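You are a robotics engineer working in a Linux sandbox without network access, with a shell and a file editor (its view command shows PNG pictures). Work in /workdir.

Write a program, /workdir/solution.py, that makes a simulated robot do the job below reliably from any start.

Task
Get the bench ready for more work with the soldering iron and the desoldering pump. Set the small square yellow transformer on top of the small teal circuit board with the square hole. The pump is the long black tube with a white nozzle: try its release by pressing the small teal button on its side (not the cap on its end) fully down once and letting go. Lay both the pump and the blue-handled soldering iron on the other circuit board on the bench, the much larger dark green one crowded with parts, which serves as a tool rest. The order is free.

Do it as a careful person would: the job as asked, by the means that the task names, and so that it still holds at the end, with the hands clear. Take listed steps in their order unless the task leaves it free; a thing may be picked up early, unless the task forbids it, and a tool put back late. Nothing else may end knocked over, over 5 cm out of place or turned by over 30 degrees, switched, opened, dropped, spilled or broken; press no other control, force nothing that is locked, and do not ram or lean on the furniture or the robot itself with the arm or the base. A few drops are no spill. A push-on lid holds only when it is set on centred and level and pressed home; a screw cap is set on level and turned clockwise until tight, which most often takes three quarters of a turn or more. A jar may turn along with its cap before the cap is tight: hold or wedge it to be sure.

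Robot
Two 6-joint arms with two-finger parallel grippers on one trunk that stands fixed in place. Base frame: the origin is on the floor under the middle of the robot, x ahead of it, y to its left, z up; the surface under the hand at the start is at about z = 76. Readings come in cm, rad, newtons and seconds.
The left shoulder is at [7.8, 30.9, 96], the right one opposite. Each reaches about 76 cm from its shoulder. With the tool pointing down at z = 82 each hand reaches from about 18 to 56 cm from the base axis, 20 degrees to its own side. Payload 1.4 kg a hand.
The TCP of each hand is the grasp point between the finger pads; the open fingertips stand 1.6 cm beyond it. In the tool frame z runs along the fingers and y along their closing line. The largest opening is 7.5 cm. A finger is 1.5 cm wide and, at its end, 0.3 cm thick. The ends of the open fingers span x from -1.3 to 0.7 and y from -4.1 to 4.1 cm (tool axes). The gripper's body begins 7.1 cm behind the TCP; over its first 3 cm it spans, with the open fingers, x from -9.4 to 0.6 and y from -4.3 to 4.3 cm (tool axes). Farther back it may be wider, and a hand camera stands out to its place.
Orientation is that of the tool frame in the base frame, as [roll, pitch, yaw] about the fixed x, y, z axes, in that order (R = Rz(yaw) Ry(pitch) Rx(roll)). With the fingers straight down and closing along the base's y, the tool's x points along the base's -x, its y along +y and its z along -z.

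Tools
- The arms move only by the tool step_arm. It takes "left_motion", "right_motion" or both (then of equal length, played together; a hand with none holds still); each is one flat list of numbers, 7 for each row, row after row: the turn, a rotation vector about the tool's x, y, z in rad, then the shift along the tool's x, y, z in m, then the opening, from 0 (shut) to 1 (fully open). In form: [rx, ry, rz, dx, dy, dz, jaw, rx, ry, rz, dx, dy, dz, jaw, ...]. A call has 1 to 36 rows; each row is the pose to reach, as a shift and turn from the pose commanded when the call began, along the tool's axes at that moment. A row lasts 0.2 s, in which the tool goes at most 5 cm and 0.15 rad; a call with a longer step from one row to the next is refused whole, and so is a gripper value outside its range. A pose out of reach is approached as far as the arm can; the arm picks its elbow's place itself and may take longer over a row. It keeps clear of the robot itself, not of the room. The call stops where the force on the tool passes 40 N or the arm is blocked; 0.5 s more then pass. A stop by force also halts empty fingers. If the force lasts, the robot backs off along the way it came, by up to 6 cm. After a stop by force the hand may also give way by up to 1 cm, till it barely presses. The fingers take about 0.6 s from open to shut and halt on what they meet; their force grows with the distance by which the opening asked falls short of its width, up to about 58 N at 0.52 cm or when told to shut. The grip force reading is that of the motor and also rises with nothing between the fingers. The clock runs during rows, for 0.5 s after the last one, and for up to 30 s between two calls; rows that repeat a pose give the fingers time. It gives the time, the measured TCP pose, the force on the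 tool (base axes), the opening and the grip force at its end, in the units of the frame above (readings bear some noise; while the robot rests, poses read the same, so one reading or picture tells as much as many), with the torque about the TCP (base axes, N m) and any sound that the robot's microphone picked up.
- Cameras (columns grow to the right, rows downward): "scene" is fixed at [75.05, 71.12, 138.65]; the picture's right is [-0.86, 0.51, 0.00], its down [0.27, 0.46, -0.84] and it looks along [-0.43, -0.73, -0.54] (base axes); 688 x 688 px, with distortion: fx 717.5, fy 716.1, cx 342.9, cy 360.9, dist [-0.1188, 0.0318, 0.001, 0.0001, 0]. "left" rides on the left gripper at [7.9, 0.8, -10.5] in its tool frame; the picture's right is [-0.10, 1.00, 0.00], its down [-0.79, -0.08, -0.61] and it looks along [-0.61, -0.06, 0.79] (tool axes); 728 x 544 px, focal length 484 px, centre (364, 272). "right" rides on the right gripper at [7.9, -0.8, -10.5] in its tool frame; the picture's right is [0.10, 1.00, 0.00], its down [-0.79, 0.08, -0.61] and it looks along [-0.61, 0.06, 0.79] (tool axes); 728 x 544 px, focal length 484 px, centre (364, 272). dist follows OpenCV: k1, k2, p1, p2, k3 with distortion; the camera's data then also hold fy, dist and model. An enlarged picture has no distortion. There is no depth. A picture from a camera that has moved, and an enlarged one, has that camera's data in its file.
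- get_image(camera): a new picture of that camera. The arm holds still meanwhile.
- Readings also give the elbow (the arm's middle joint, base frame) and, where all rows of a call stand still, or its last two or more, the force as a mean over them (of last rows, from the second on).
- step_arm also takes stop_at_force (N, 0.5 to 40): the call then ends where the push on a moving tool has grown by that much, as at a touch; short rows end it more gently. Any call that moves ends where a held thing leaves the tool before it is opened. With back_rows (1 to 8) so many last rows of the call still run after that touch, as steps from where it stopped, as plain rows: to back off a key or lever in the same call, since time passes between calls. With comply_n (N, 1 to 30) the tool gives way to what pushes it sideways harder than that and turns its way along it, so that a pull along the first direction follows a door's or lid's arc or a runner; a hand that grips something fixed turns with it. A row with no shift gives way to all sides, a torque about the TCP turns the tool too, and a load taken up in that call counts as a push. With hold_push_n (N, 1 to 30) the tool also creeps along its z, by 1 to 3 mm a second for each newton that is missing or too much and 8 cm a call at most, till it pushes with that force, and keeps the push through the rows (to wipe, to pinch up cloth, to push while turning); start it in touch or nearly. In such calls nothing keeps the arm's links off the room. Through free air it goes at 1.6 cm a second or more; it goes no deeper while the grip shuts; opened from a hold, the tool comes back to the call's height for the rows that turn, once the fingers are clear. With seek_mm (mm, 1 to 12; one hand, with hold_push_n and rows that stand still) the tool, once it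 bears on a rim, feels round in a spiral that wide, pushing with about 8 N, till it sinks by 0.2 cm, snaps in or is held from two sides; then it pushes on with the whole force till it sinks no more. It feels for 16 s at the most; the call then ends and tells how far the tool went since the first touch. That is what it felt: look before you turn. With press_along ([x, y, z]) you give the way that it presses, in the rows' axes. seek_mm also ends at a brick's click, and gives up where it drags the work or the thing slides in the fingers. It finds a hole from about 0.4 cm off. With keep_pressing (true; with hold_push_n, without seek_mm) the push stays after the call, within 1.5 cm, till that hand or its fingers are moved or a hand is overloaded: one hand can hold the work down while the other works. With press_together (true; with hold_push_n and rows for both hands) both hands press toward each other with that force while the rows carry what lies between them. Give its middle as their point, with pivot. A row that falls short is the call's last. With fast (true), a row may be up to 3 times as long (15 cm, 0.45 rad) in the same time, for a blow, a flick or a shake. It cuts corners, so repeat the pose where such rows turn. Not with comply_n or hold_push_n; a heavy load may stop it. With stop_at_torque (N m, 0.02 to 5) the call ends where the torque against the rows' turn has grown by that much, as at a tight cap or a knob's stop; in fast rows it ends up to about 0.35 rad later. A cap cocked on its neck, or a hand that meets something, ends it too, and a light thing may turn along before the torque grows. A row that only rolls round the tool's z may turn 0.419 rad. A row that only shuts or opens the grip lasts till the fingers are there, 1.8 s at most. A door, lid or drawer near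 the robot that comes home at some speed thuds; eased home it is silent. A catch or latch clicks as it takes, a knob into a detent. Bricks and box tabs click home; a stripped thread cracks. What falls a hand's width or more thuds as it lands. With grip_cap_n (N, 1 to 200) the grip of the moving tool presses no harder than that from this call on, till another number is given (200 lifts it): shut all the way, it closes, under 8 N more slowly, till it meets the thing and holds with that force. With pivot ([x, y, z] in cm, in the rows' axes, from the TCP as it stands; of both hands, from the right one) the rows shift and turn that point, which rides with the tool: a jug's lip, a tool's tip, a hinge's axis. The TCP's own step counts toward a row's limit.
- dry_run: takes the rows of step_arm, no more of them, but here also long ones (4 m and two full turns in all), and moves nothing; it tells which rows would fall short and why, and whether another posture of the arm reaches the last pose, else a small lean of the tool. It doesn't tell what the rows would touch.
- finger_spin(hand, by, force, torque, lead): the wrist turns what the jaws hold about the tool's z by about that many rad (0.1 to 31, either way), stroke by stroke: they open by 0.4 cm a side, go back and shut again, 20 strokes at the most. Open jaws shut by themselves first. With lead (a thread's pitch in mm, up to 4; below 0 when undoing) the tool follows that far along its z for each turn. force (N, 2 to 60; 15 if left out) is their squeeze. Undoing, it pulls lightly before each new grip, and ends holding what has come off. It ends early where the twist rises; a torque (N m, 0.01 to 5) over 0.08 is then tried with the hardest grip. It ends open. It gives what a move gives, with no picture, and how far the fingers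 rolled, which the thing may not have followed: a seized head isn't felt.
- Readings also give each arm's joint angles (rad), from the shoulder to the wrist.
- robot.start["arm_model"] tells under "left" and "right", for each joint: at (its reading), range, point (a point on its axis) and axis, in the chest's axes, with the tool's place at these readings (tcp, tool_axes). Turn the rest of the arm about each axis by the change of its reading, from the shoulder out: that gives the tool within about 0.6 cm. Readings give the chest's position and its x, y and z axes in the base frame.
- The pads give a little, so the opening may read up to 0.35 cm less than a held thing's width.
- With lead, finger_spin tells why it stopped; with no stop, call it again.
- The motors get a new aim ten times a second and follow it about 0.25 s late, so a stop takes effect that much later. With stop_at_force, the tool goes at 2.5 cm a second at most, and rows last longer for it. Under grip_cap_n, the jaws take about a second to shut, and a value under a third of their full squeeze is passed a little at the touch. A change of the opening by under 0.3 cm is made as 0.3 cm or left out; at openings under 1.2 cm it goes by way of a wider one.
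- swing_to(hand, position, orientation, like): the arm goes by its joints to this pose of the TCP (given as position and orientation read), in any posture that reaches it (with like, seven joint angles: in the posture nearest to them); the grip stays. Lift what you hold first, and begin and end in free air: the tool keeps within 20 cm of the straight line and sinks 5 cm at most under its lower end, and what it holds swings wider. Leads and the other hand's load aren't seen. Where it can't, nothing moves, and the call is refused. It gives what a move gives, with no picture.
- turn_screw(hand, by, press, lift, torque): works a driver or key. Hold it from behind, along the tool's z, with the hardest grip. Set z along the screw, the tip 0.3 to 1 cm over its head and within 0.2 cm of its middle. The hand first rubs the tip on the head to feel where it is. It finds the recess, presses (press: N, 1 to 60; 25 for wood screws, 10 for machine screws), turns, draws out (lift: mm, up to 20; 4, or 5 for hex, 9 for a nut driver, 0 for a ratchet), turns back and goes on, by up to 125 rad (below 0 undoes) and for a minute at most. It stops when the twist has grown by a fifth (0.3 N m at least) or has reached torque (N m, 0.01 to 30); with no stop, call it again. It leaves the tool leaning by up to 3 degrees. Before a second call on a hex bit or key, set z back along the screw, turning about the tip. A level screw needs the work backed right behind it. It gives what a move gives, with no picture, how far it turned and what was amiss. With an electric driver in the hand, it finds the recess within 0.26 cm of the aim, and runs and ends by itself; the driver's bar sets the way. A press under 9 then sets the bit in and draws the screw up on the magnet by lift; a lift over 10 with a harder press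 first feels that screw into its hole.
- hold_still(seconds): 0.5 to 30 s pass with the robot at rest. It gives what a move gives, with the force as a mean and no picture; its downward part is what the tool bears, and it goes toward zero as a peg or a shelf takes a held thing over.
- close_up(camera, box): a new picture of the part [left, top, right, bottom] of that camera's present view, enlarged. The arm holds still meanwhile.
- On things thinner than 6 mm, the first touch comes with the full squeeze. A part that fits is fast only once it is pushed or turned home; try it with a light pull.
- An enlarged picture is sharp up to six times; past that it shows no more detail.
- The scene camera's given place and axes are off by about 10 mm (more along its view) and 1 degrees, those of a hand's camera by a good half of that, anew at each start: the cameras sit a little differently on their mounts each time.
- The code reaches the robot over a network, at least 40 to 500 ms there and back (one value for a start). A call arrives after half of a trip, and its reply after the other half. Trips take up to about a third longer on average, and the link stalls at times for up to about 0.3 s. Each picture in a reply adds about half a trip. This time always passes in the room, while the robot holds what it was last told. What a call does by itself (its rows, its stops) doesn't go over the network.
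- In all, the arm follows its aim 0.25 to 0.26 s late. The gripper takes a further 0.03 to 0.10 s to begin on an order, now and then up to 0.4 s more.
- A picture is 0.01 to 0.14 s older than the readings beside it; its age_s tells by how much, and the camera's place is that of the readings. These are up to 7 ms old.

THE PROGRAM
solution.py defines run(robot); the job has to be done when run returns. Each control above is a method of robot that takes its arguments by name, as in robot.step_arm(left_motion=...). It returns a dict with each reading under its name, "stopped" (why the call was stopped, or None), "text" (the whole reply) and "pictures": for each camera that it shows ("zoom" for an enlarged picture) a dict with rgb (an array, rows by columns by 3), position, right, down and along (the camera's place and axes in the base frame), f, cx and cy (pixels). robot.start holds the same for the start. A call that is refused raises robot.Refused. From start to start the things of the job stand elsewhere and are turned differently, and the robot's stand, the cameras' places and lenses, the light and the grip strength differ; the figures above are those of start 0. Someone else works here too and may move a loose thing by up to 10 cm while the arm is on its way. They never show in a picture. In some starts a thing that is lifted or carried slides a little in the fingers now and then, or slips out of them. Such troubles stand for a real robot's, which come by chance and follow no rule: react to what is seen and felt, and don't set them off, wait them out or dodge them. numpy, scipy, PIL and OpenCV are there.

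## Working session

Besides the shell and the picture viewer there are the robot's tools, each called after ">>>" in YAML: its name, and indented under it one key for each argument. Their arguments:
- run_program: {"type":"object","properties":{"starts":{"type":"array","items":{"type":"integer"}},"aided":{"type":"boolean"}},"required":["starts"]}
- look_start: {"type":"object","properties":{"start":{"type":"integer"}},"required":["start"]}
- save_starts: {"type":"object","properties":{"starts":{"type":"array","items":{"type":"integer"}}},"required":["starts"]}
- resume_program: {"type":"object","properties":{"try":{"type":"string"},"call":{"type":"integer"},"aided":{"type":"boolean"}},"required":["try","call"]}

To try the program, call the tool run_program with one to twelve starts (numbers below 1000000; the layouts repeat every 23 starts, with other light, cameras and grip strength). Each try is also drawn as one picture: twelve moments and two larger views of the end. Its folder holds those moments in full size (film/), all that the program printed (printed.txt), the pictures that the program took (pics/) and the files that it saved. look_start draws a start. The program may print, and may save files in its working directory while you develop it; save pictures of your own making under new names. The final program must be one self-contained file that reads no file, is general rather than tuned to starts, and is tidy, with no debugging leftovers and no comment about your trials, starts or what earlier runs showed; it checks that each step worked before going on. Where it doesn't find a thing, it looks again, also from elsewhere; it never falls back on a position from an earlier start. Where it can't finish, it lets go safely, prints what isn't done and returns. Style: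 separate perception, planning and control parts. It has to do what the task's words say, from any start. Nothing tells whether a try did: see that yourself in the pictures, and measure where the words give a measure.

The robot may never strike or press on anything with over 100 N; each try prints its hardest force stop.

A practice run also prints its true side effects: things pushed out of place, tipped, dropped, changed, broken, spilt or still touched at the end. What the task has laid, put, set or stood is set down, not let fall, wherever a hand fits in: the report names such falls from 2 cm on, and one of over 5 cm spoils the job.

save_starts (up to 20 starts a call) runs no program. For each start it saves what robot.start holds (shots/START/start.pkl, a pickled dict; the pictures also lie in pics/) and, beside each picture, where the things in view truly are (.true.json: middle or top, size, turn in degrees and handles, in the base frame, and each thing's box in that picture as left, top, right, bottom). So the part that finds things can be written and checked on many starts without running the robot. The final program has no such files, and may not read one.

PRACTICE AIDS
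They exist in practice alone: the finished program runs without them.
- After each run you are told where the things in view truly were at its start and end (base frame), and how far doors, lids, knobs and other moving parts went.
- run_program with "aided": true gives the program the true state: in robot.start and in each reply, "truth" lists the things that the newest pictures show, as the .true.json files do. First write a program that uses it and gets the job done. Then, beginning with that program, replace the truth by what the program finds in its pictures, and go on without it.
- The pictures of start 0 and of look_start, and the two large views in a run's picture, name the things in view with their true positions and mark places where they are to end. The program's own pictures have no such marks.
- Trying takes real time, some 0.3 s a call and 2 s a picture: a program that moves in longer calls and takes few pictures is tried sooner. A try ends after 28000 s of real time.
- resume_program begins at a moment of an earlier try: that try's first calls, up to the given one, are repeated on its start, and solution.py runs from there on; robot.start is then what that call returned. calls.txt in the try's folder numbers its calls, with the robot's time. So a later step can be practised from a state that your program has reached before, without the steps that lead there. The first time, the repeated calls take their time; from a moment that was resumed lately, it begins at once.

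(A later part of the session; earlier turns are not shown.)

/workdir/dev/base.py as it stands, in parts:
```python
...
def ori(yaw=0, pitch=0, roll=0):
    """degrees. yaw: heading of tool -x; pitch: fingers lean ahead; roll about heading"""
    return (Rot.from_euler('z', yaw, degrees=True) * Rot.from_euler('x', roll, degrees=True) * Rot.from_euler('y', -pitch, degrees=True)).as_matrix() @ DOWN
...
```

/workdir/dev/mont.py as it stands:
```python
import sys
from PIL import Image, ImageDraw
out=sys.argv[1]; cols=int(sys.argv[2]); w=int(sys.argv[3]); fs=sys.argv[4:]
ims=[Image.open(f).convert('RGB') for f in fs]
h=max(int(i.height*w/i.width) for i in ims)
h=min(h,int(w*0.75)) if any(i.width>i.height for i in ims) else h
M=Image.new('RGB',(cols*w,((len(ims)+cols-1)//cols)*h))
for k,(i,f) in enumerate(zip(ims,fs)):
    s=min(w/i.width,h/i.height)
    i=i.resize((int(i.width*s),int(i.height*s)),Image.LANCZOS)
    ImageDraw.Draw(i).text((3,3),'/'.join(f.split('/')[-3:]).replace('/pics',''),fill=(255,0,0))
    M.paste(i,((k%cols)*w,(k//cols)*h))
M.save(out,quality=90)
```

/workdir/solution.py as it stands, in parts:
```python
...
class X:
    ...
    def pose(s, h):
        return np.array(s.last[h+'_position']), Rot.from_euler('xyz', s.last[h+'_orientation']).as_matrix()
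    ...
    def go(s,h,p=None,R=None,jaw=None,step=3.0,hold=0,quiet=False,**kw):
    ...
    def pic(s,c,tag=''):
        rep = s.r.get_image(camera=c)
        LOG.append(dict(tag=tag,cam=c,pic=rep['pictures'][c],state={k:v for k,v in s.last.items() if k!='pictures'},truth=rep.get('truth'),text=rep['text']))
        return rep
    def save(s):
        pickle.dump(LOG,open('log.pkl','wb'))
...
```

View /workdir/dev/m.jpg

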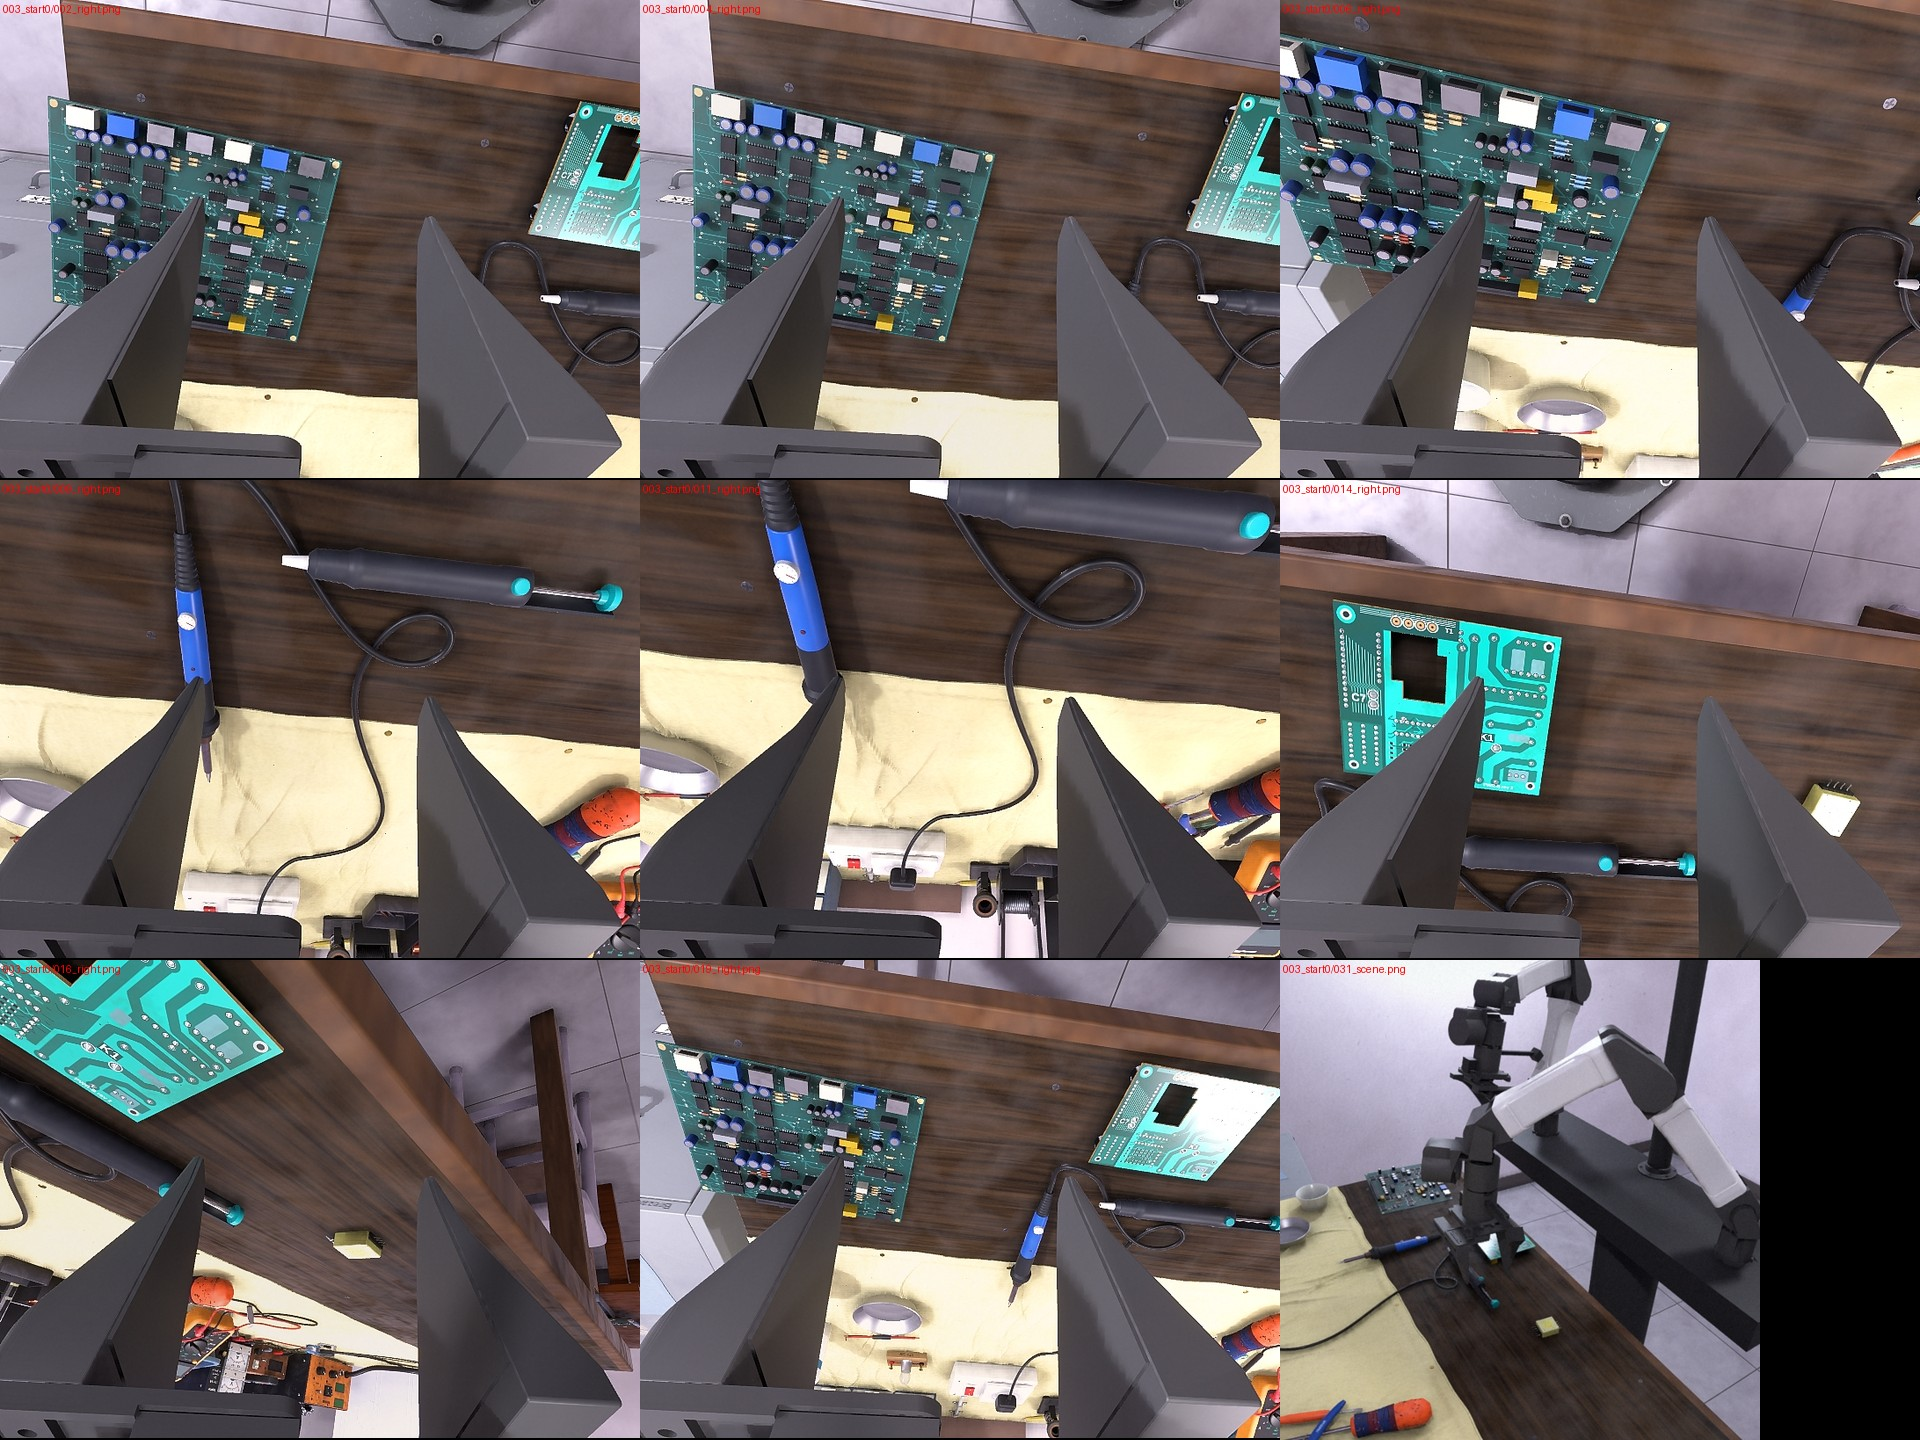

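View /workdir/dev/m1.jpg

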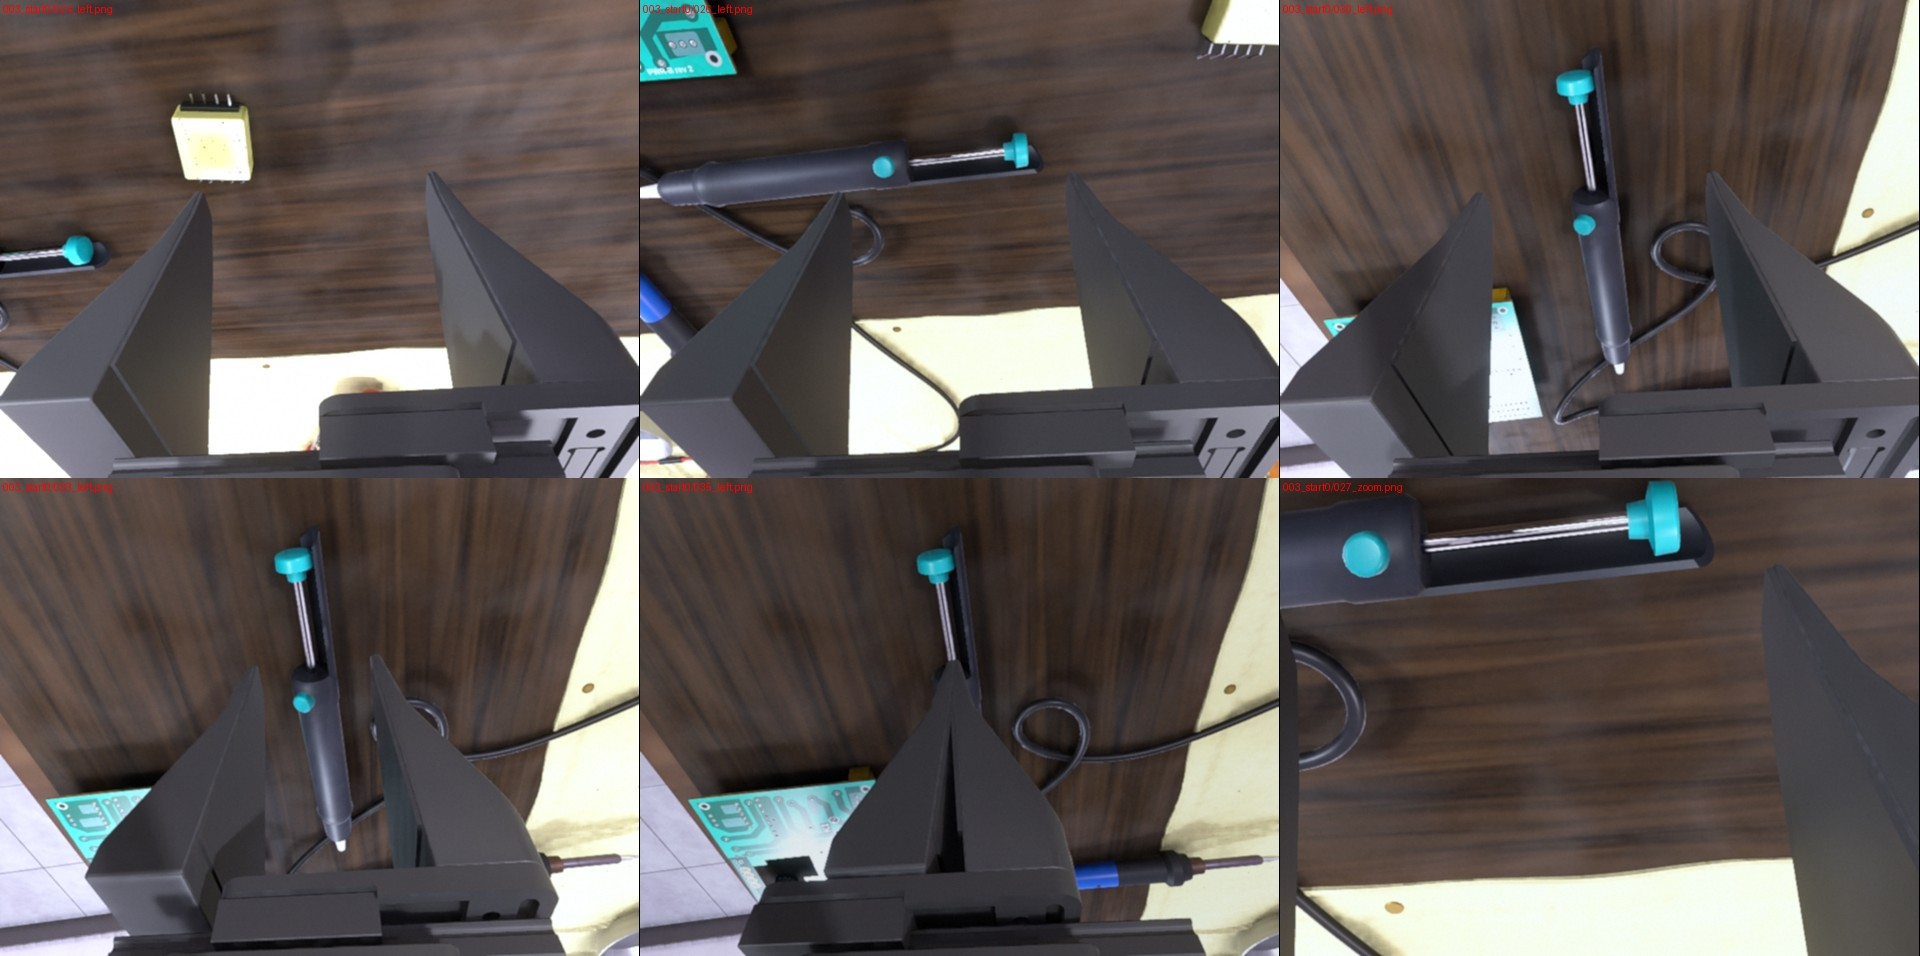

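```bash
cd /workdir && cat > dev/kin.py <<'E'
class Kin:
    def __init__(s, start, h):
        m=start['arm_model'][h]
        C=np.array(start['chest axes']).T; c=np.array(start['chest position'])
        s.idx=[0,1,3,4,5,6]
        s.at=np.array(m['at'])[s.idx]; s.rng=np.array(m['range'])[s.idx]
        s.pt=np.array(m['point'])[s.idx]@C.T+c; s.ax=np.array(m['axis'])[s.idx]@C.T
        s.ax/=np.linalg.norm(s.ax,axis=1)[:,None]
        s.tcp=C@np.array(m['tcp'])+c; s.R=Rot.from_matrix(C@np.array(m['tool_axes']).T).as_matrix()
    def fk(s,q):
        R=np.eye(3); t=np.zeros(3); P=[];A=[]
        for p,a,d in zip(s.pt,s.ax,q-s.at):
            P.append(R@p+t);A.append(R@a)
            r=cv2.Rodrigues(a*d)[0]
            t=R@(p-r@p)+t; R=R@r
        return R@s.tcp+t,R@s.R,np.array(P),np.array(A)
    def ik(s,p,R,q=None,margin=0.04):
        q=s.at.copy() if q is None else q.copy()
        lo,hi=s.rng[:,0]+margin,s.rng[:,1]-margin
        hi=hi.copy(); hi[2]=min(hi[2],2.85)
        for i in range(60):
            t,r,P,A=s.fk(q)
            e=np.r_[(p-t)/20,cv2.Rodrigues(R@r.T)[0].ravel()]
            if np.linalg.norm(e)<1e-3: return q
            J=np.vstack([np.cross(A,t-P).T/20,A.T])
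            dq=np.linalg.solve(J.T@J+1e-3*np.eye(6),J.T@e)
            q=np.clip(q+dq*min(1,0.4/np.abs(dq).max()),lo,hi)
        return None
E
cat dev/base.py dev/kin.py > dev/lib0.py; cat > dev/t.py <<'E'
from lib0 import *
st=pickle.load(open('../shots/0/start.pkl','rb'))
L=pickle.load(open('../runs/003_start0/log.pkl','rb'))
K={h:Kin(st,h) for h in('left','right')}
for l in L[::2]:
    h=l['cam']
    if h=='scene': continue
    q=np.array(l['state'][h+'_joint angles'])[K[h].idx]
    t,R,P,A=K[h].fk(q)
    Rm=Rot.from_euler('xyz',l['state'][h+'_orientation']).as_matrix()
    pc=l['pic']
    print(h,q,t-l['state'][h+'_position'],np.degrees(Rot.from_matrix(R@Rm.T).as_rotvec()), Rm.T@(pc['position']-l['state'][h+'_position']), np.linalg.norm(P[3]-P[1]))
k=K['right']
for pitch in (-30,-20,-10,0,10,20,30,40,50):
    print('pitch',pitch,end=': ')
    for z in (78,82,86,90,95,100,105):
        ok=[r for r in range(10,80) if k.ik(np.array([6+r,-30,z]),ori(0,pitch)) is not None]
        print(z,(ok[0],ok[-1]) if ok else None,end=' ')
    print()
for s in range(0,40,4):
    st=pickle.load(open(f'../shots/{s}/start.pkl','rb'))
    for h in ('left','right'):
        Rm=Rot.from_euler('xyz',st[h+'_orientation']).as_matrix(); pc=st['pictures'][h]
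        print(s,h,Rm.T@(pc['position']-st[h+'_position']),Rm.T@pc['along'],Rm.T@pc['right'],pc['f'],pc['rgb'].shape,pc.get('dist'), st['pictures']['scene']['rgb'].shape)
E
cd dev && python3 t.py
```

```text
right [0.05 0.44 1.47 1.53 1.55 0.05] [-0.02 -0.03 -0.03] [-0.08  0.06  0.02] [  7.9   -0.66 -10.49] 42.17206547925897
right [0.02 0.16 2.12 0.74 1.57 0.02] [-0.04 -0.02  0.  ] [ 0.05  0.15 -0.09] [  7.89  -0.66 -10.51] 30.486602079149748
right [0.56 0.76 1.25 0.86 1.72 0.54] [ 0.02  0.04 -0.04] [ 0.01 -0.08 -0.04] [  7.92  -0.62 -10.48] 45.14678775898063
right [1.04 0.4  1.96 0.39 1.75 0.21] [ 0.   -0.03 -0.01] [-0.04  0.08 -0.03] [  7.89  -0.66 -10.55] 33.69645152598352
left [0.15 0.39 1.5  1.52 1.54 0.14] [ 0.03 -0.   -0.01] [ 0.1   0.   -0.05] [  7.94   0.83 -10.57] 41.70712659637953
left [0.48 0.72 1.4  0.95 1.59 0.47] [-0.   -0.05  0.04] [-0.03 -0.03 -0.04] [  7.93   0.82 -10.56] 43.14644395805583
left [ 0.59  0.75  1.38  0.96  1.61 -0.98] [ 0.02 -0.01  0.04] [-0.11 -0.08 -0.05] [  7.95   0.83 -10.55] 43.41362486028574
pitch -30: 78 (10, 34) 82 (10, 32) 86 (10, 29) 90 (10, 25) 95 None 100 None 105 None 
pitch -20: 78 (10, 39) 82 (10, 38) 86 (10, 35) 90 (10, 32) 95 (10, 23) 100 None 105 None 
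pitch -10: 78 (10, 44) 82 (10, 43) 86 (10, 41) 90 (10, 38) 95 (10, 33) 100 None 105 None 
pitch 0: 78 (10, 48) 82 (10, 48) 86 (10, 46) 90 (10, 44) 95 (10, 40) 100 (12, 33) 105 None 
pitch 10: 78 (14, 53) 82 (11, 52) 86 (10, 51) 90 (10, 50) 95 (10, 47) 100 (10, 42) 105 (18, 34) 
pitch 20: 78 (19, 57) 82 (16, 56) 86 (10, 55) 90 (10, 54) 95 (10, 52) 100 (10, 49) 105 (12, 44) 
pitch 30: 78 (23, 61) 82 (21, 61) 86 (15, 60) 90 (10, 58) 95 (10, 56) 100 (10, 54) 105 (10, 50) 
pitch 40: 78 (28, 65) 82 (26, 65) 86 (22, 64) 90 (10, 63) 95 (10, 61) 100 (10, 59) 105 (10, 55) 
pitch 50: 78 (32, 69) 82 (31, 68) 86 (28, 68) 90 (23, 67) 95 (11, 66) 100 (10, 63) 105 (10, 61) 
0 left [  7.93   0.87 -10.6 ] [-0.61 -0.06  0.79] [-0.1  1.   0. ] 483.8 (544, 728, 3) None (688, 688, 3)
0 right [  7.88  -0.65 -10.49] [-0.61  0.06  0.79] [0.1 1.  0. ] 483.8 (544, 728, 3) None (688, 688, 3)
4 left [  7.92   0.8  -10.59] [-0.61 -0.06  0.79] [-0.1  1.  -0. ] 483.8 (544, 728, 3) None (688, 688, 3)
4 right [  7.9   -0.65 -10.49] [-0.61  0.06  0.79] [0.1 1.  0. ] 483.8 (544, 728, 3) None (688, 688, 3)
8 left [  7.93   0.83 -10.56] [-0.61 -0.06  0.79] [-0.1  1.   0. ] 483.8 (544, 728, 3) None (688, 688, 3)
8 right [  7.89  -0.63 -10.49] [-0.61  0.06  0.79] [0.1 1.  0. ] 483.8 (544, 728, 3) None (688, 688, 3)
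12 left [  7.91   0.84 -10.57] [-0.61 -0.06  0.79] [-0.1  1.   0. ] 483.8 (544, 728, 3) None (688, 688, 3)
12 right [  7.9   -0.69 -10.52] [-0.61  0.06  0.79] [ 0.1  1.  -0. ] 483.8 (544, 728, 3) None (688, 688, 3)
16 left [  7.93   0.83 -10.57] [-0.61 -0.06  0.79] [-0.1  1.   0. ] 483.8 (544, 728, 3) None (688, 688, 3)
16 right [  7.91  -0.65 -10.48] [-0.61  0.06  0.79] [0.1 1.  0. ] 483.8 (544, 728, 3) None (688, 688, 3)
20 left [  7.93   0.84 -10.56] [-0.61 -0.06  0.79] [-0.1  1.  -0. ] 483.8 (544, 728, 3) None (688, 688, 3)
20 right [  7.93  -0.67 -10.5 ] [-0.61  0.06  0.79] [ 0.1  1.  -0. ] 483.8 (544, 728, 3) None (688, 688, 3)
24 left [  7.91   0.82 -10.57] [-0.61 -0.06  0.79] [-0.09  1.   -0.  ] 483.8 (544, 728, 3) None (688, 688, 3)
24 right [  7.65  -0.62 -10.14] [-0.61  0.06  0.79] [ 0.1   0.99 -0.  ] 483.8 (544, 728, 3) None (688, 688, 3)
28 left [  7.94   0.84 -10.54] [-0.61 -0.06  0.79] [-0.1  1.   0. ] 483.8 (544, 728, 3) None (688, 688, 3)
28 right [  7.89  -0.64 -10.5 ] [-0.61  0.06  0.79] [0.1 1.  0. ] 483.8 (544, 728, 3) None (688, 688, 3)
32 left [  7.93   0.84 -10.52] [-0.61 -0.06  0.79] [-0.1  1.   0. ] 483.8 (544, 728, 3) None (688, 688, 3)
32 right [  7.87  -0.67 -10.5 ] [-0.61  0.06  0.79] [ 0.1  1.  -0. ] 483.8 (544, 728, 3) None (688, 688, 3)
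36 left [  7.89   0.85 -10.58] [-0.61 -0.06  0.79] [-0.1  1.   0. ] 483.8 (544, 728, 3) None (688, 688, 3)
36 right [  7.91  -0.68 -10.51] [-0.61  0.06  0.79] [0.1 1.  0. ] 483.8 (544, 728, 3) None (688, 688, 3)
```

```bash
cd /workdir && cat > dev/e2.py <<'E'
def run(robot):
    x=X(robot)
    K={h:Kin(robot.start,h) for h in('left','right')}
    pickle.dump(robot.start,open('start.pkl','wb'))
    x.go('left',[25,40,95],ori(0,0))
    for h,sg in (('right',-1),('left',1)):
        P=[(30,30,95,0,0),(30,20,95,0,0),(30,10,95,0,0),(30,0,93,0,0),(30,0,88,0,0),(30,10,88,0,0),(30,20,88,0,0),(38,20,88,0,0),(46,20,88,0,0),(46,20,83,0,0),(38,20,83,0,0),(30,20,83,0,0),
           (30,20,88,0,-20),(30,20,88,0,15),(38,20,88,-45,0),(38,20,88,-90,0),(38,12,88,-90,0),(38,12,88,0,0),(38,12,88,45,0),(38,12,88,80,0),(38,4,84,60,0),(38,0,84,-40,0),(46,4,86,0,15),(54,8,84,0,25),(40,10,92,0,0),(25,40,95,0,0)]
        for a,b,c,yw,pt in P:
            p=np.array([a,sg*b,c],float); R=ori(sg*yw,pt)
            if K[h].ik(p,R) is None: print('skip',p); continue
            r=x.go(h,p,R,hold=1)
            if 'out of reach' in r['text']: print('OOR'); x.cmd[h]=x.pose(h)
            x.pic(h)
    x.pic('scene')
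    x.save()
E
cat dev/lib0.py dev/e2.py > solution.py; python3 dev/mont.py dev/m.jpg 4 480 shots/{1,2,3,24,5,6}/pics/000_right.png shots/{1,2,3,24,5,6}/pics/000_left.png
```

```text
(no output)
```

>>> run_program:
  starts: [1,5,11]
  aided: true

```text
start 1: the program ran to its end; ended at 107 s after 106 calls; force stops 0; side effects: none; picture: runs/004_start1/film.png
truly, at the start (base frame, cm): small transformer middle [29.2, 13.1, 76.6], turned 93.0 degrees; power circuit board middle [36.8, 2.3, 76.9], turned 7.0 degrees; pump release button middle [48.6, 25.1, 78.1], slid to -0.0 (shut 0.0, open 0.2); desoldering pump middle [47.4, 22.4, 77.1], turned -124.0 degrees; wide green scrap board middle [42.1, -22.2, 76.8], turned 96.0 degrees; soldering iron middle [59.1, -0.8, 77.1], turned -170.0 degrees; pump plunger middle [51.7, 28.8, 77.1], slid to -0.0 (shut 0.0, open 4.0); large screwdriver middle [76.0, 33.5, 77.1], turned -15.0 degrees; iron temperature wheel middle [65.0, 0.0, 77.6], turned to 25.0 degrees (shut -125.0, open 125.0); soldering iron cord middle [73.1, 15.4, 76.7]; nipper handle middle [76.6, 34.0, 77.8], turned to 29.8 degrees (shut 0.0, open 30.0)
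truly, at the end (base frame, cm): small transformer middle [29.2, 13.1, 76.6], turned 93.0 degrees; power circuit board middle [36.8, 2.3, 76.9], turned 7.0 degrees; pump release button middle [48.6, 25.1, 78.1], slid to -0.0 (shut 0.0, open 0.2); desoldering pump middle [47.4, 22.4, 77.1], turned -124.0 degrees; wide green scrap board middle [42.1, -22.2, 76.8], turned 96.0 degrees; soldering iron middle [59.1, -0.8, 77.1], turned -170.0 degrees; pump plunger middle [51.7, 28.8, 77.1], slid to -0.0 (shut 0.0, open 4.0); white solvent dish middle [64.0, -29.0, 77.7], turned -90.0 degrees
truly, parts that move: pump release button slides from 0 (shut) to 2 (open) mm: -0 at the start, -0 to -0 on the way, -0 at the end; pump plunger slides from 0 (shut) to 40 (open) mm: -0 at the start, -0 to -0 on the way, -0 at the end; iron temperature wheel turns from -125 (shut) to 125 (open) degrees: 25 at the start, 25 to 25 on the way, 25 at the end; nipper handle turns from 0 (shut) to 30 (open) degrees: 29.8 at the start, 29.8 to 29.8 on the way, 29.8 at the end; bench outlet switch turns from -12 (shut) to 12 (open) degrees: -12 at the start, -12 to -12 on the way, -12 at the end
09] F [-3.6, 4.4, -1.1] w 7.51 0.1 None [] 
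t62.7 left cmd [30.  0. 88.] err [ 0.02 -0.28  0.47] [-0.66 -0.17 -0.03] F [1.1, -0.8, 2.5] w 7.51 0.1 None [] 
t64.4 left cmd [30. 10. 88.] err [-0.15 -0.25 -0.04] [0.21 0.69 0.09] F [3.0, -2.8, 0.7] w 7.51 0.0 None [] 
t66.1 left cmd [30. 20. 88.] err [-0.12 -0.14 -0.07] [0.21 0.57 0.09] F [2.4, -1.2, 0.0] w 7.51 0.1 None [] 
t67.7 left cmd [38. 20. 88.] err [-0.1  -0.15  0.16] [-0.03 -0.23  0.09] F [-4.2, 0.7, -0.7] w 7.51 0.1 None [] 
t69.2 left cmd [46. 20. 88.] err [-0.05 -0.26  0.37] [-0.02 -0.52  0.09] F [-7.2, 1.1, -1.2] w 7.51 0.0 None [] 
t70.7 left cmd [46. 20. 83.] err [ 0.1  -0.28  0.74] [-0.09 -0.69  0.09] F [-0.5, -1.4, 0.9] w 7.51 0.1 None [] 
t72.3 left cmd [38. 20. 83.] err [-0.24  0.06 -0.21] [ 0.32  0.8  -0.15] F [5.0, -0.5, -0.3] w 7.51 0.0 None [] 
t73.8 left cmd [30. 20. 83.] err [ 0.04 -0.09 -0.14] [ 0.21  0.57 -0.09] F [4.0, -0.3, 0.3] w 7.51 0.1 None [] 
t75.4 left cmd [30. 20. 88.] err [-0.23  0.11  0.08] [ 0.02 -0.63 -0.21] F [-5.1, 1.2, 0.7] w 7.51 0.0 None [] 
t77.5 left cmd [30. 20. 88.] err [0.02 0.04 0.  ] [-0.14  0.62 -0.36] F [3.2, -0.3, 0.2] w 7.51 0.1 None [] 
t79.9 left cmd [38. 20. 88.] err [-0.2   0.02  0.18] [ 0.02 -0.27  0.28] F [-6.6, 2.9, -0.1] w 7.51 0.1 None [] 
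t82.2 left cmd [38. 20. 88.] err [ 0.01  0.05 -0.28] [0.4  0.61 0.41] F [5.5, -2.5, -0.3] w 7.51 0.0 None [] 
t83.8 left cmd [38. 12. 88.] err [-0.08  0.03  0.1 ] [-0.23 -0.09 -0.22] F [-3.9, 1.6, -0.7] w 7.51 0.0 None [] 
t87.3 left cmd [38. 12. 88.] err [-0.04 -0.08 -0.24] [ 0.02  0.29 -0.49] F [3.4, -2.0, -0.2] w 7.51 0.1 None [] 
t89.6 left cmd [38. 12. 88.] err [-0.11  0.02 -0.36] [ 0.23  0.63 -0.28] F [2.8, -1.6, 0.3] w 7.51 0.0 None [] 
t91.6 left cmd [38. 12. 88.] err [-0.06 -0.03 -0.24] [ 0.09  0.48 -0.38] F [1.2, -1.2, 0.0] w 7.51 0.0 None [] 
t93.1 left cmd [38.  4. 84.] err [-0.02 -0.07  0.29] [-0.25 -0.09  0.37] F [-4.9, 2.9, 0.5] w 7.51 0.1 None [] 
t96.8 left cmd [38.  0. 84.] err [0.08 0.09 0.41] [-0.4  -0.34  0.49] F [-5.3, 5.8, -0.6] w 7.51 0.1 None [] 
t99.0 left cmd [46.  4. 86.] err [-0.25 -0.12 -0.62] [ 0.31  1.02 -0.3 ] F [3.8, -3.1, -0.5] w 7.51 0.1 None [] 
t100.7 left cmd [54.  8. 84.] err [-0.2   0.06  0.25] [-0.19  0.31 -0.12] F [-3.3, 1.6, -0.5] w 7.51 0.2 None [] 
t102.8 left cmd [40. 10. 92.] err [ 0.03  0.23 -0.55] [ 0.44  0.29 -0.09] F [4.8, -1.9, 0.3] w 7.51 0.0 None [] 
t106.2 left cmd [25. 40. 95.] err [0.13 0.2  0.04] [0.38 0.   0.09] F [3.8, 1.1, 1.3] w 7.51 0.1 None []

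start 5: the program ran to its end; ended at 108 s after 106 calls; force stops 0; side effects: none; picture: runs/004_start5/film.png
truly, at the start (base frame, cm): small transformer middle [36.4, 15.4, 76.6], turned -148.0 degrees; power circuit board middle [31.0, 4.3, 76.9], turned -102.0 degrees; pump release button middle [46.3, 21.3, 77.9], slid to -0.0 (shut 0.0, open 0.2); desoldering pump middle [47.1, 18.4, 77.1], turned -91.0 degrees; wide green scrap board middle [40.0, -26.2, 76.8], turned 89.0 degrees; soldering iron middle [52.0, -7.4, 77.1], turned 3.0 degrees; iron temperature wheel middle [46.0, -7.9, 77.7], turned to 25.0 degrees (shut -125.0, open 125.0); pump plunger middle [47.1, 26.1, 77.1], slid to -0.0 (shut 0.0, open 4.0); soldering iron cord middle [60.7, 7.6, 76.9]
truly, at the end (base frame, cm): small transformer middle [36.4, 15.4, 76.6], turned -148.0 degrees; power circuit board middle [31.0, 4.3, 76.9], turned -102.0 degrees; pump release button middle [46.3, 21.3, 77.9], slid to -0.0 (shut 0.0, open 0.2); desoldering pump middle [47.1, 18.4, 77.1], turned -91.0 degrees; wide green scrap board middle [40.0, -26.2, 76.8], turned 89.0 degrees; soldering iron middle [52.0, -7.4, 77.1], turned 3.0 degrees; pump plunger middle [47.1, 26.1, 77.1], slid to -0.0 (shut 0.0, open 4.0); iron temperature wheel middle [46.0, -7.9, 77.7], turned to 25.0 degrees (shut -125.0, open 125.0); white solvent dish middle [64.0, -34.0, 77.7], turned -90.0 degrees
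truly, parts that move: pump release button slides from 0 (shut) to 2 (open) mm: -0 at the start, -0 to -0 on the way, -0 at the end; iron temperature wheel turns from -125 (shut) to 125 (open) degrees: 25 at the start, 25 to 25 on the way, 25 at the end; pump plunger slides from 0 (shut) to 40 (open) mm: -0 at the start, -0 to -0 on the way, -0 at the end; bench outlet switch turns from -12 (shut) to 12 (open) degrees: -12 at the start, -12 to -12 on the way, -12 at the end; nipper handle turns from 0 (shut) to 30 (open) degrees: 29.8 at the start, 29.8 to 29.8 on the way, 29.8 at the end
-3.5, 4.4, -1.9] w 7.49 0.1 None [] 
t63.8 left cmd [30.  0. 88.] err [ 0.03 -0.23  0.62] [-1.01 -0.28 -0.21] F [1.4, -0.2, 2.5] w 7.49 0.0 None [] 
t65.6 left cmd [30. 10. 88.] err [-0.32 -0.05 -0.13] [-0.03  0.52  0.21] F [3.1, -3.4, -0.2] w 7.49 0.1 None [] 
t67.4 left cmd [30. 20. 88.] err [ 0.09  0.04 -0.21] [0.09 0.17 0.21] F [3.5, -2.5, -0.4] w 7.49 0.0 None [] 
t69.0 left cmd [38. 20. 88.] err [-0.13 -0.12  0.19] [-0.09 -0.69  0.09] F [-4.6, 0.6, 0.0] w 7.49 0.1 None [] 
t70.5 left cmd [46. 20. 88.] err [-0.28 -0.17  0.31] [ 0.02 -0.69  0.09] F [-6.6, 1.1, -0.7] w 7.49 0.1 None [] 
t71.9 left cmd [46. 20. 83.] err [-0.09 -0.19  0.81] [-0.09 -1.09  0.09] F [-0.3, -0.5, 1.4] w 7.49 0.0 None [] 
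t73.5 left cmd [38. 20. 83.] err [-0.14  0.26 -0.18] [ 0.21  0.34 -0.21] F [4.9, -0.8, -0.8] w 7.49 0.0 None [] 
t75.0 left cmd [30. 20. 83.] err [ 0.06  0.01 -0.15] [ 0.09  0.34 -0.09] F [3.8, -0.2, -0.7] w 7.49 0.0 None [] 
t76.6 left cmd [30. 20. 88.] err [0.12 0.04 0.1 ] [ 0.09 -0.58  0.  ] F [-4.8, 1.1, -0.4] w 7.49 0.0 None [] 
t78.6 left cmd [30. 20. 88.] err [ 0.05 -0.07 -0.05] [-0.03  0.56 -0.21] F [3.0, -0.7, 0.2] w 7.49 0.0 None [] 
t80.9 left cmd [38. 20. 88.] err [-0.16  0.05  0.  ] [ 0.11 -0.27  0.1 ] F [-4.4, 1.3, -0.9] w 7.49 0.1 None [] 
t83.3 left cmd [38. 20. 88.] err [ 0.12  0.16 -0.31] [0.28 0.61 0.7 ] F [3.3, -0.8, 0.1] w 7.49 0.1 None [] 
t84.9 left cmd [38. 12. 88.] err [-0.12  0.22  0.11] [-0.29 -0.21 -0.1 ] F [-4.0, 3.2, 0.0] w 7.49 0.0 None [] 
t88.4 left cmd [38. 12. 88.] err [-0.21 -0.03 -0.37] [ 0.21  0.51 -0.61] F [-0.5, 0.5, -0.3] w 7.49 0.1 None [] 
t90.8 left cmd [38. 12. 88.] err [-0.05 -0.12 -0.37] [ 0.39  0.63 -0.62] F [3.9, -1.2, 0.8] w 7.49 0.0 None [] 
t92.8 left cmd [38. 12. 88.] err [ 0.01 -0.02 -0.32] [ 0.2   0.46 -0.61] F [3.1, -1.4, -0.2] w 7.49 0.1 None [] 
t94.4 left cmd [38.  4. 84.] err [ 0.02 -0.02  0.23] [-0.3  -0.06  0.31] F [0.1, 0.7, 0.6] w 7.49 0.0 None [] 
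t98.1 left cmd [38.  0. 84.] err [0.06 0.02 0.3 ] [-0.36 -0.29  0.72] F [-5.9, 4.6, -0.2] w 7.49 0.0 None [] 
t100.3 left cmd [46.  4. 86.] err [-0.27 -0.1  -0.54] [ 0.03  0.91 -0.72] F [4.9, -3.1, -0.4] w 7.49 0.1 None [] 
t102.1 left cmd [54.  8. 84.] err [-0.25 -0.14  0.41] [-0.34  0.02  0.05] F [0.0, -0.3, 0.9] w 7.49 0.1 None [] 
t104.3 left cmd [40. 10. 92.] err [ 0.08  0.53 -0.59] [ 0.61  0.4  -0.04] F [3.2, -1.2, 0.2] w 7.49 0.1 None [] 
t107.6 left cmd [25. 40. 95.] err [ 0.35 -0.01 -0.04] [0.78 0.12 0.38] F [2.4, 1.0, 1.6] w 7.49 0.1 None []

start 11: the program ran to its end; ended at 141 s after 106 calls; force stops 0; side effects: none; picture: runs/004_start11/film.png
truly, at the start (base frame, cm): small transformer middle [29.5, 12.7, 76.6], turned 96.0 degrees; power circuit board middle [31.7, -0.9, 76.9], turned 14.0 degrees; pump release button middle [44.5, 14.8, 77.9], slid to -0.0 (shut 0.0, open 0.2); desoldering pump middle [46.6, 12.6, 77.1], turned -63.0 degrees; wide green scrap board middle [42.0, -26.5, 76.8], turned 69.0 degrees; soldering iron middle [52.4, -8.3, 77.1], turned 0.0 degrees; iron temperature wheel middle [46.3, -8.5, 77.7], turned to 25.0 degrees (shut -125.0, open 125.0); pump plunger middle [43.0, 19.5, 77.1], slid to -0.0 (shut 0.0, open 4.0); soldering iron cord middle [61.5, 5.6, 77.0]; large screwdriver middle [76.0, 23.5, 77.1], turned -15.0 degrees
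truly, at the end (base frame, cm): small transformer middle [29.5, 12.7, 76.6], turned 96.0 degrees; power circuit board middle [31.7, -0.9, 76.9], turned 14.0 degrees; pump release button middle [44.5, 14.8, 77.9], slid to -0.0 (shut 0.0, open 0.2); desoldering pump middle [46.6, 12.6, 77.1], turned -63.0 degrees; wide green scrap board middle [42.0, -26.5, 76.8], turned 69.0 degrees; soldering iron middle [52.4, -8.3, 77.1], turned 0.0 degrees; pump plunger middle [43.0, 19.5, 77.1], slid to -0.0 (shut 0.0, open 4.0); iron temperature wheel middle [46.3, -8.5, 77.7], turned to 25.0 degrees (shut -125.0, open 125.0); white solvent dish middle [64.0, -39.0, 77.7], turned -90.0 degrees
truly, parts that move: pump release button slides from 0 (shut) to 2 (open) mm: -0 at the start, -0 to -0 on the way, -0 at the end; iron temperature wheel turns from -125 (shut) to 125 (open) degrees: 25 at the start, 25 to 25 on the way, 25 at the end; pump plunger slides from 0 (shut) to 40 (open) mm: -0 at the start, -0 to -0 on the way, -0 at the end; bench outlet switch turns from -12 (shut) to 12 (open) degrees: -12 at the start, -12 to -12 on the way, -12 at the end; tweezer leaf turns from 0 (shut) to 3 (open) degrees: 3.2 at the start, 3.2 to 3.2 on the way, 3.2 at the end; nipper handle turns from 0 (shut) to 30 (open) degrees: 29.8 at the start, 29.8 to 29.8 on the way, 29.8 at the end
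  -0.21] F [-3.5, 4.3, -1.8] w 7.5 0.0 None [] 
t82.7 left cmd [30.  0. 88.] err [ 0.19 -0.19  0.56] [-0.89 -0.17 -0.21] F [0.7, 0.1, 1.5] w 7.5 0.1 None [] 
t85.1 left cmd [30. 10. 88.] err [-0.03 -0.15 -0.21] [0.09 0.8  0.09] F [2.8, -2.9, -0.1] w 7.5 0.1 None [] 
t87.5 left cmd [30. 20. 88.] err [-0.04 -0.2  -0.16] [-0.03  0.69  0.09] F [3.4, -1.7, -0.3] w 7.5 0.1 None [] 
t89.7 left cmd [38. 20. 88.] err [-0.05 -0.15 -0.01] [-0.32 -0.29  0.09] F [-4.8, 0.2, -1.1] w 7.5 0.1 None [] 
t91.8 left cmd [46. 20. 88.] err [-0.07 -0.21  0.14] [-0.21 -0.52  0.09] F [-6.7, 0.0, -0.6] w 7.5 0.0 None [] 
t93.8 left cmd [46. 20. 83.] err [ 0.27 -0.3   0.51] [-0.32 -0.69  0.09] F [0.5, -0.4, 1.5] w 7.5 0.1 None [] 
t96.0 left cmd [38. 20. 83.] err [-0.01  0.11 -0.42] [ 0.02  0.8  -0.21] F [5.4, 0.0, -1.0] w 7.5 0.1 None [] 
t98.2 left cmd [30. 20. 83.] err [ 0.05  0.1  -0.23] [-0.02  0.69 -0.21] F [3.9, -0.4, -1.8] w 7.5 0.0 None [] 
t100.3 left cmd [30. 20. 88.] err [-0.05 -0.03  0.11] [ 0.36 -0.52 -0.04] F [-4.8, 0.9, 1.1] w 7.5 0.0 None [] 
t102.9 left cmd [30. 20. 88.] err [ 0.01  0.03 -0.08] [ 0.09  0.62 -0.3 ] F [3.2, 0.0, 0.0] w 7.5 0.0 None [] 
t105.9 left cmd [38. 20. 88.] err [-0.17  0.01  0.1 ] [ 0.02 -0.43  0.1 ] F [-4.7, 1.1, -1.1] w 7.5 0.1 None [] 
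t108.8 left cmd [38. 20. 88.] err [-0.06  0.13 -0.28] [0.51 0.84 0.53] F [4.0, -1.0, -0.5] w 7.5 0.2 None [] 
t111.1 left cmd [38. 12. 88.] err [-0.05  0.07  0.06] [-0.11 -0.21 -0.22] F [-2.9, 2.5, -0.6] w 7.5 0.0 None [] 
t115.3 left cmd [38. 12. 88.] err [-0.08 -0.11 -0.31] [ 0.21  0.51 -0.38] F [3.3, -2.4, 0.6] w 7.5 0.1 None [] 
t118.3 left cmd [38. 12. 88.] err [-0.11 -0.08 -0.39] [ 0.23  0.63 -0.79] F [4.4, -2.1, 0.6] w 7.5 0.1 None [] 
t120.8 left cmd [38. 12. 88.] err [-0.07  0.01 -0.34] [ 0.33  0.85 -0.32] F [4.2, -1.4, -1.0] w 7.5 0.1 None [] 
t123.0 left cmd [38.  4. 84.] err [-0.03  0.14  0.24] [-0.2  -0.12  0.48] F [-4.6, 2.4, 0.3] w 7.5 0.1 None [] 
t127.4 left cmd [38.  0. 84.] err [0.15 0.09 0.27] [-0.23 -0.33  0.49] F [-5.1, 4.6, 0.0] w 7.5 0.0 None [] 
t130.3 left cmd [46.  4. 86.] err [-0.16 -0.08 -0.73] [ 0.37  0.9  -0.68] F [5.2, -4.1, 0.3] w 7.5 0.1 None [] 
t132.7 left cmd [54.  8. 84.] err [-0.33 -0.1   0.27] [-0.29  0.48 -0.04] F [-6.5, 2.1, -0.4] w 7.5 0.1 None [] 
t135.4 left cmd [40. 10. 92.] err [ 0.14  0.21 -0.43] [ 0.44  0.29 -0.09] F [-0.8, 0.5, -0.9] w 7.5 0.1 None [] 
t139.4 left cmd [25. 40. 95.] err [ 0.27  0.19 -0.06] [0.61 0.23 0.32] F [3.4, 0.4, 0.5] w 7.5 0.1 None []
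```

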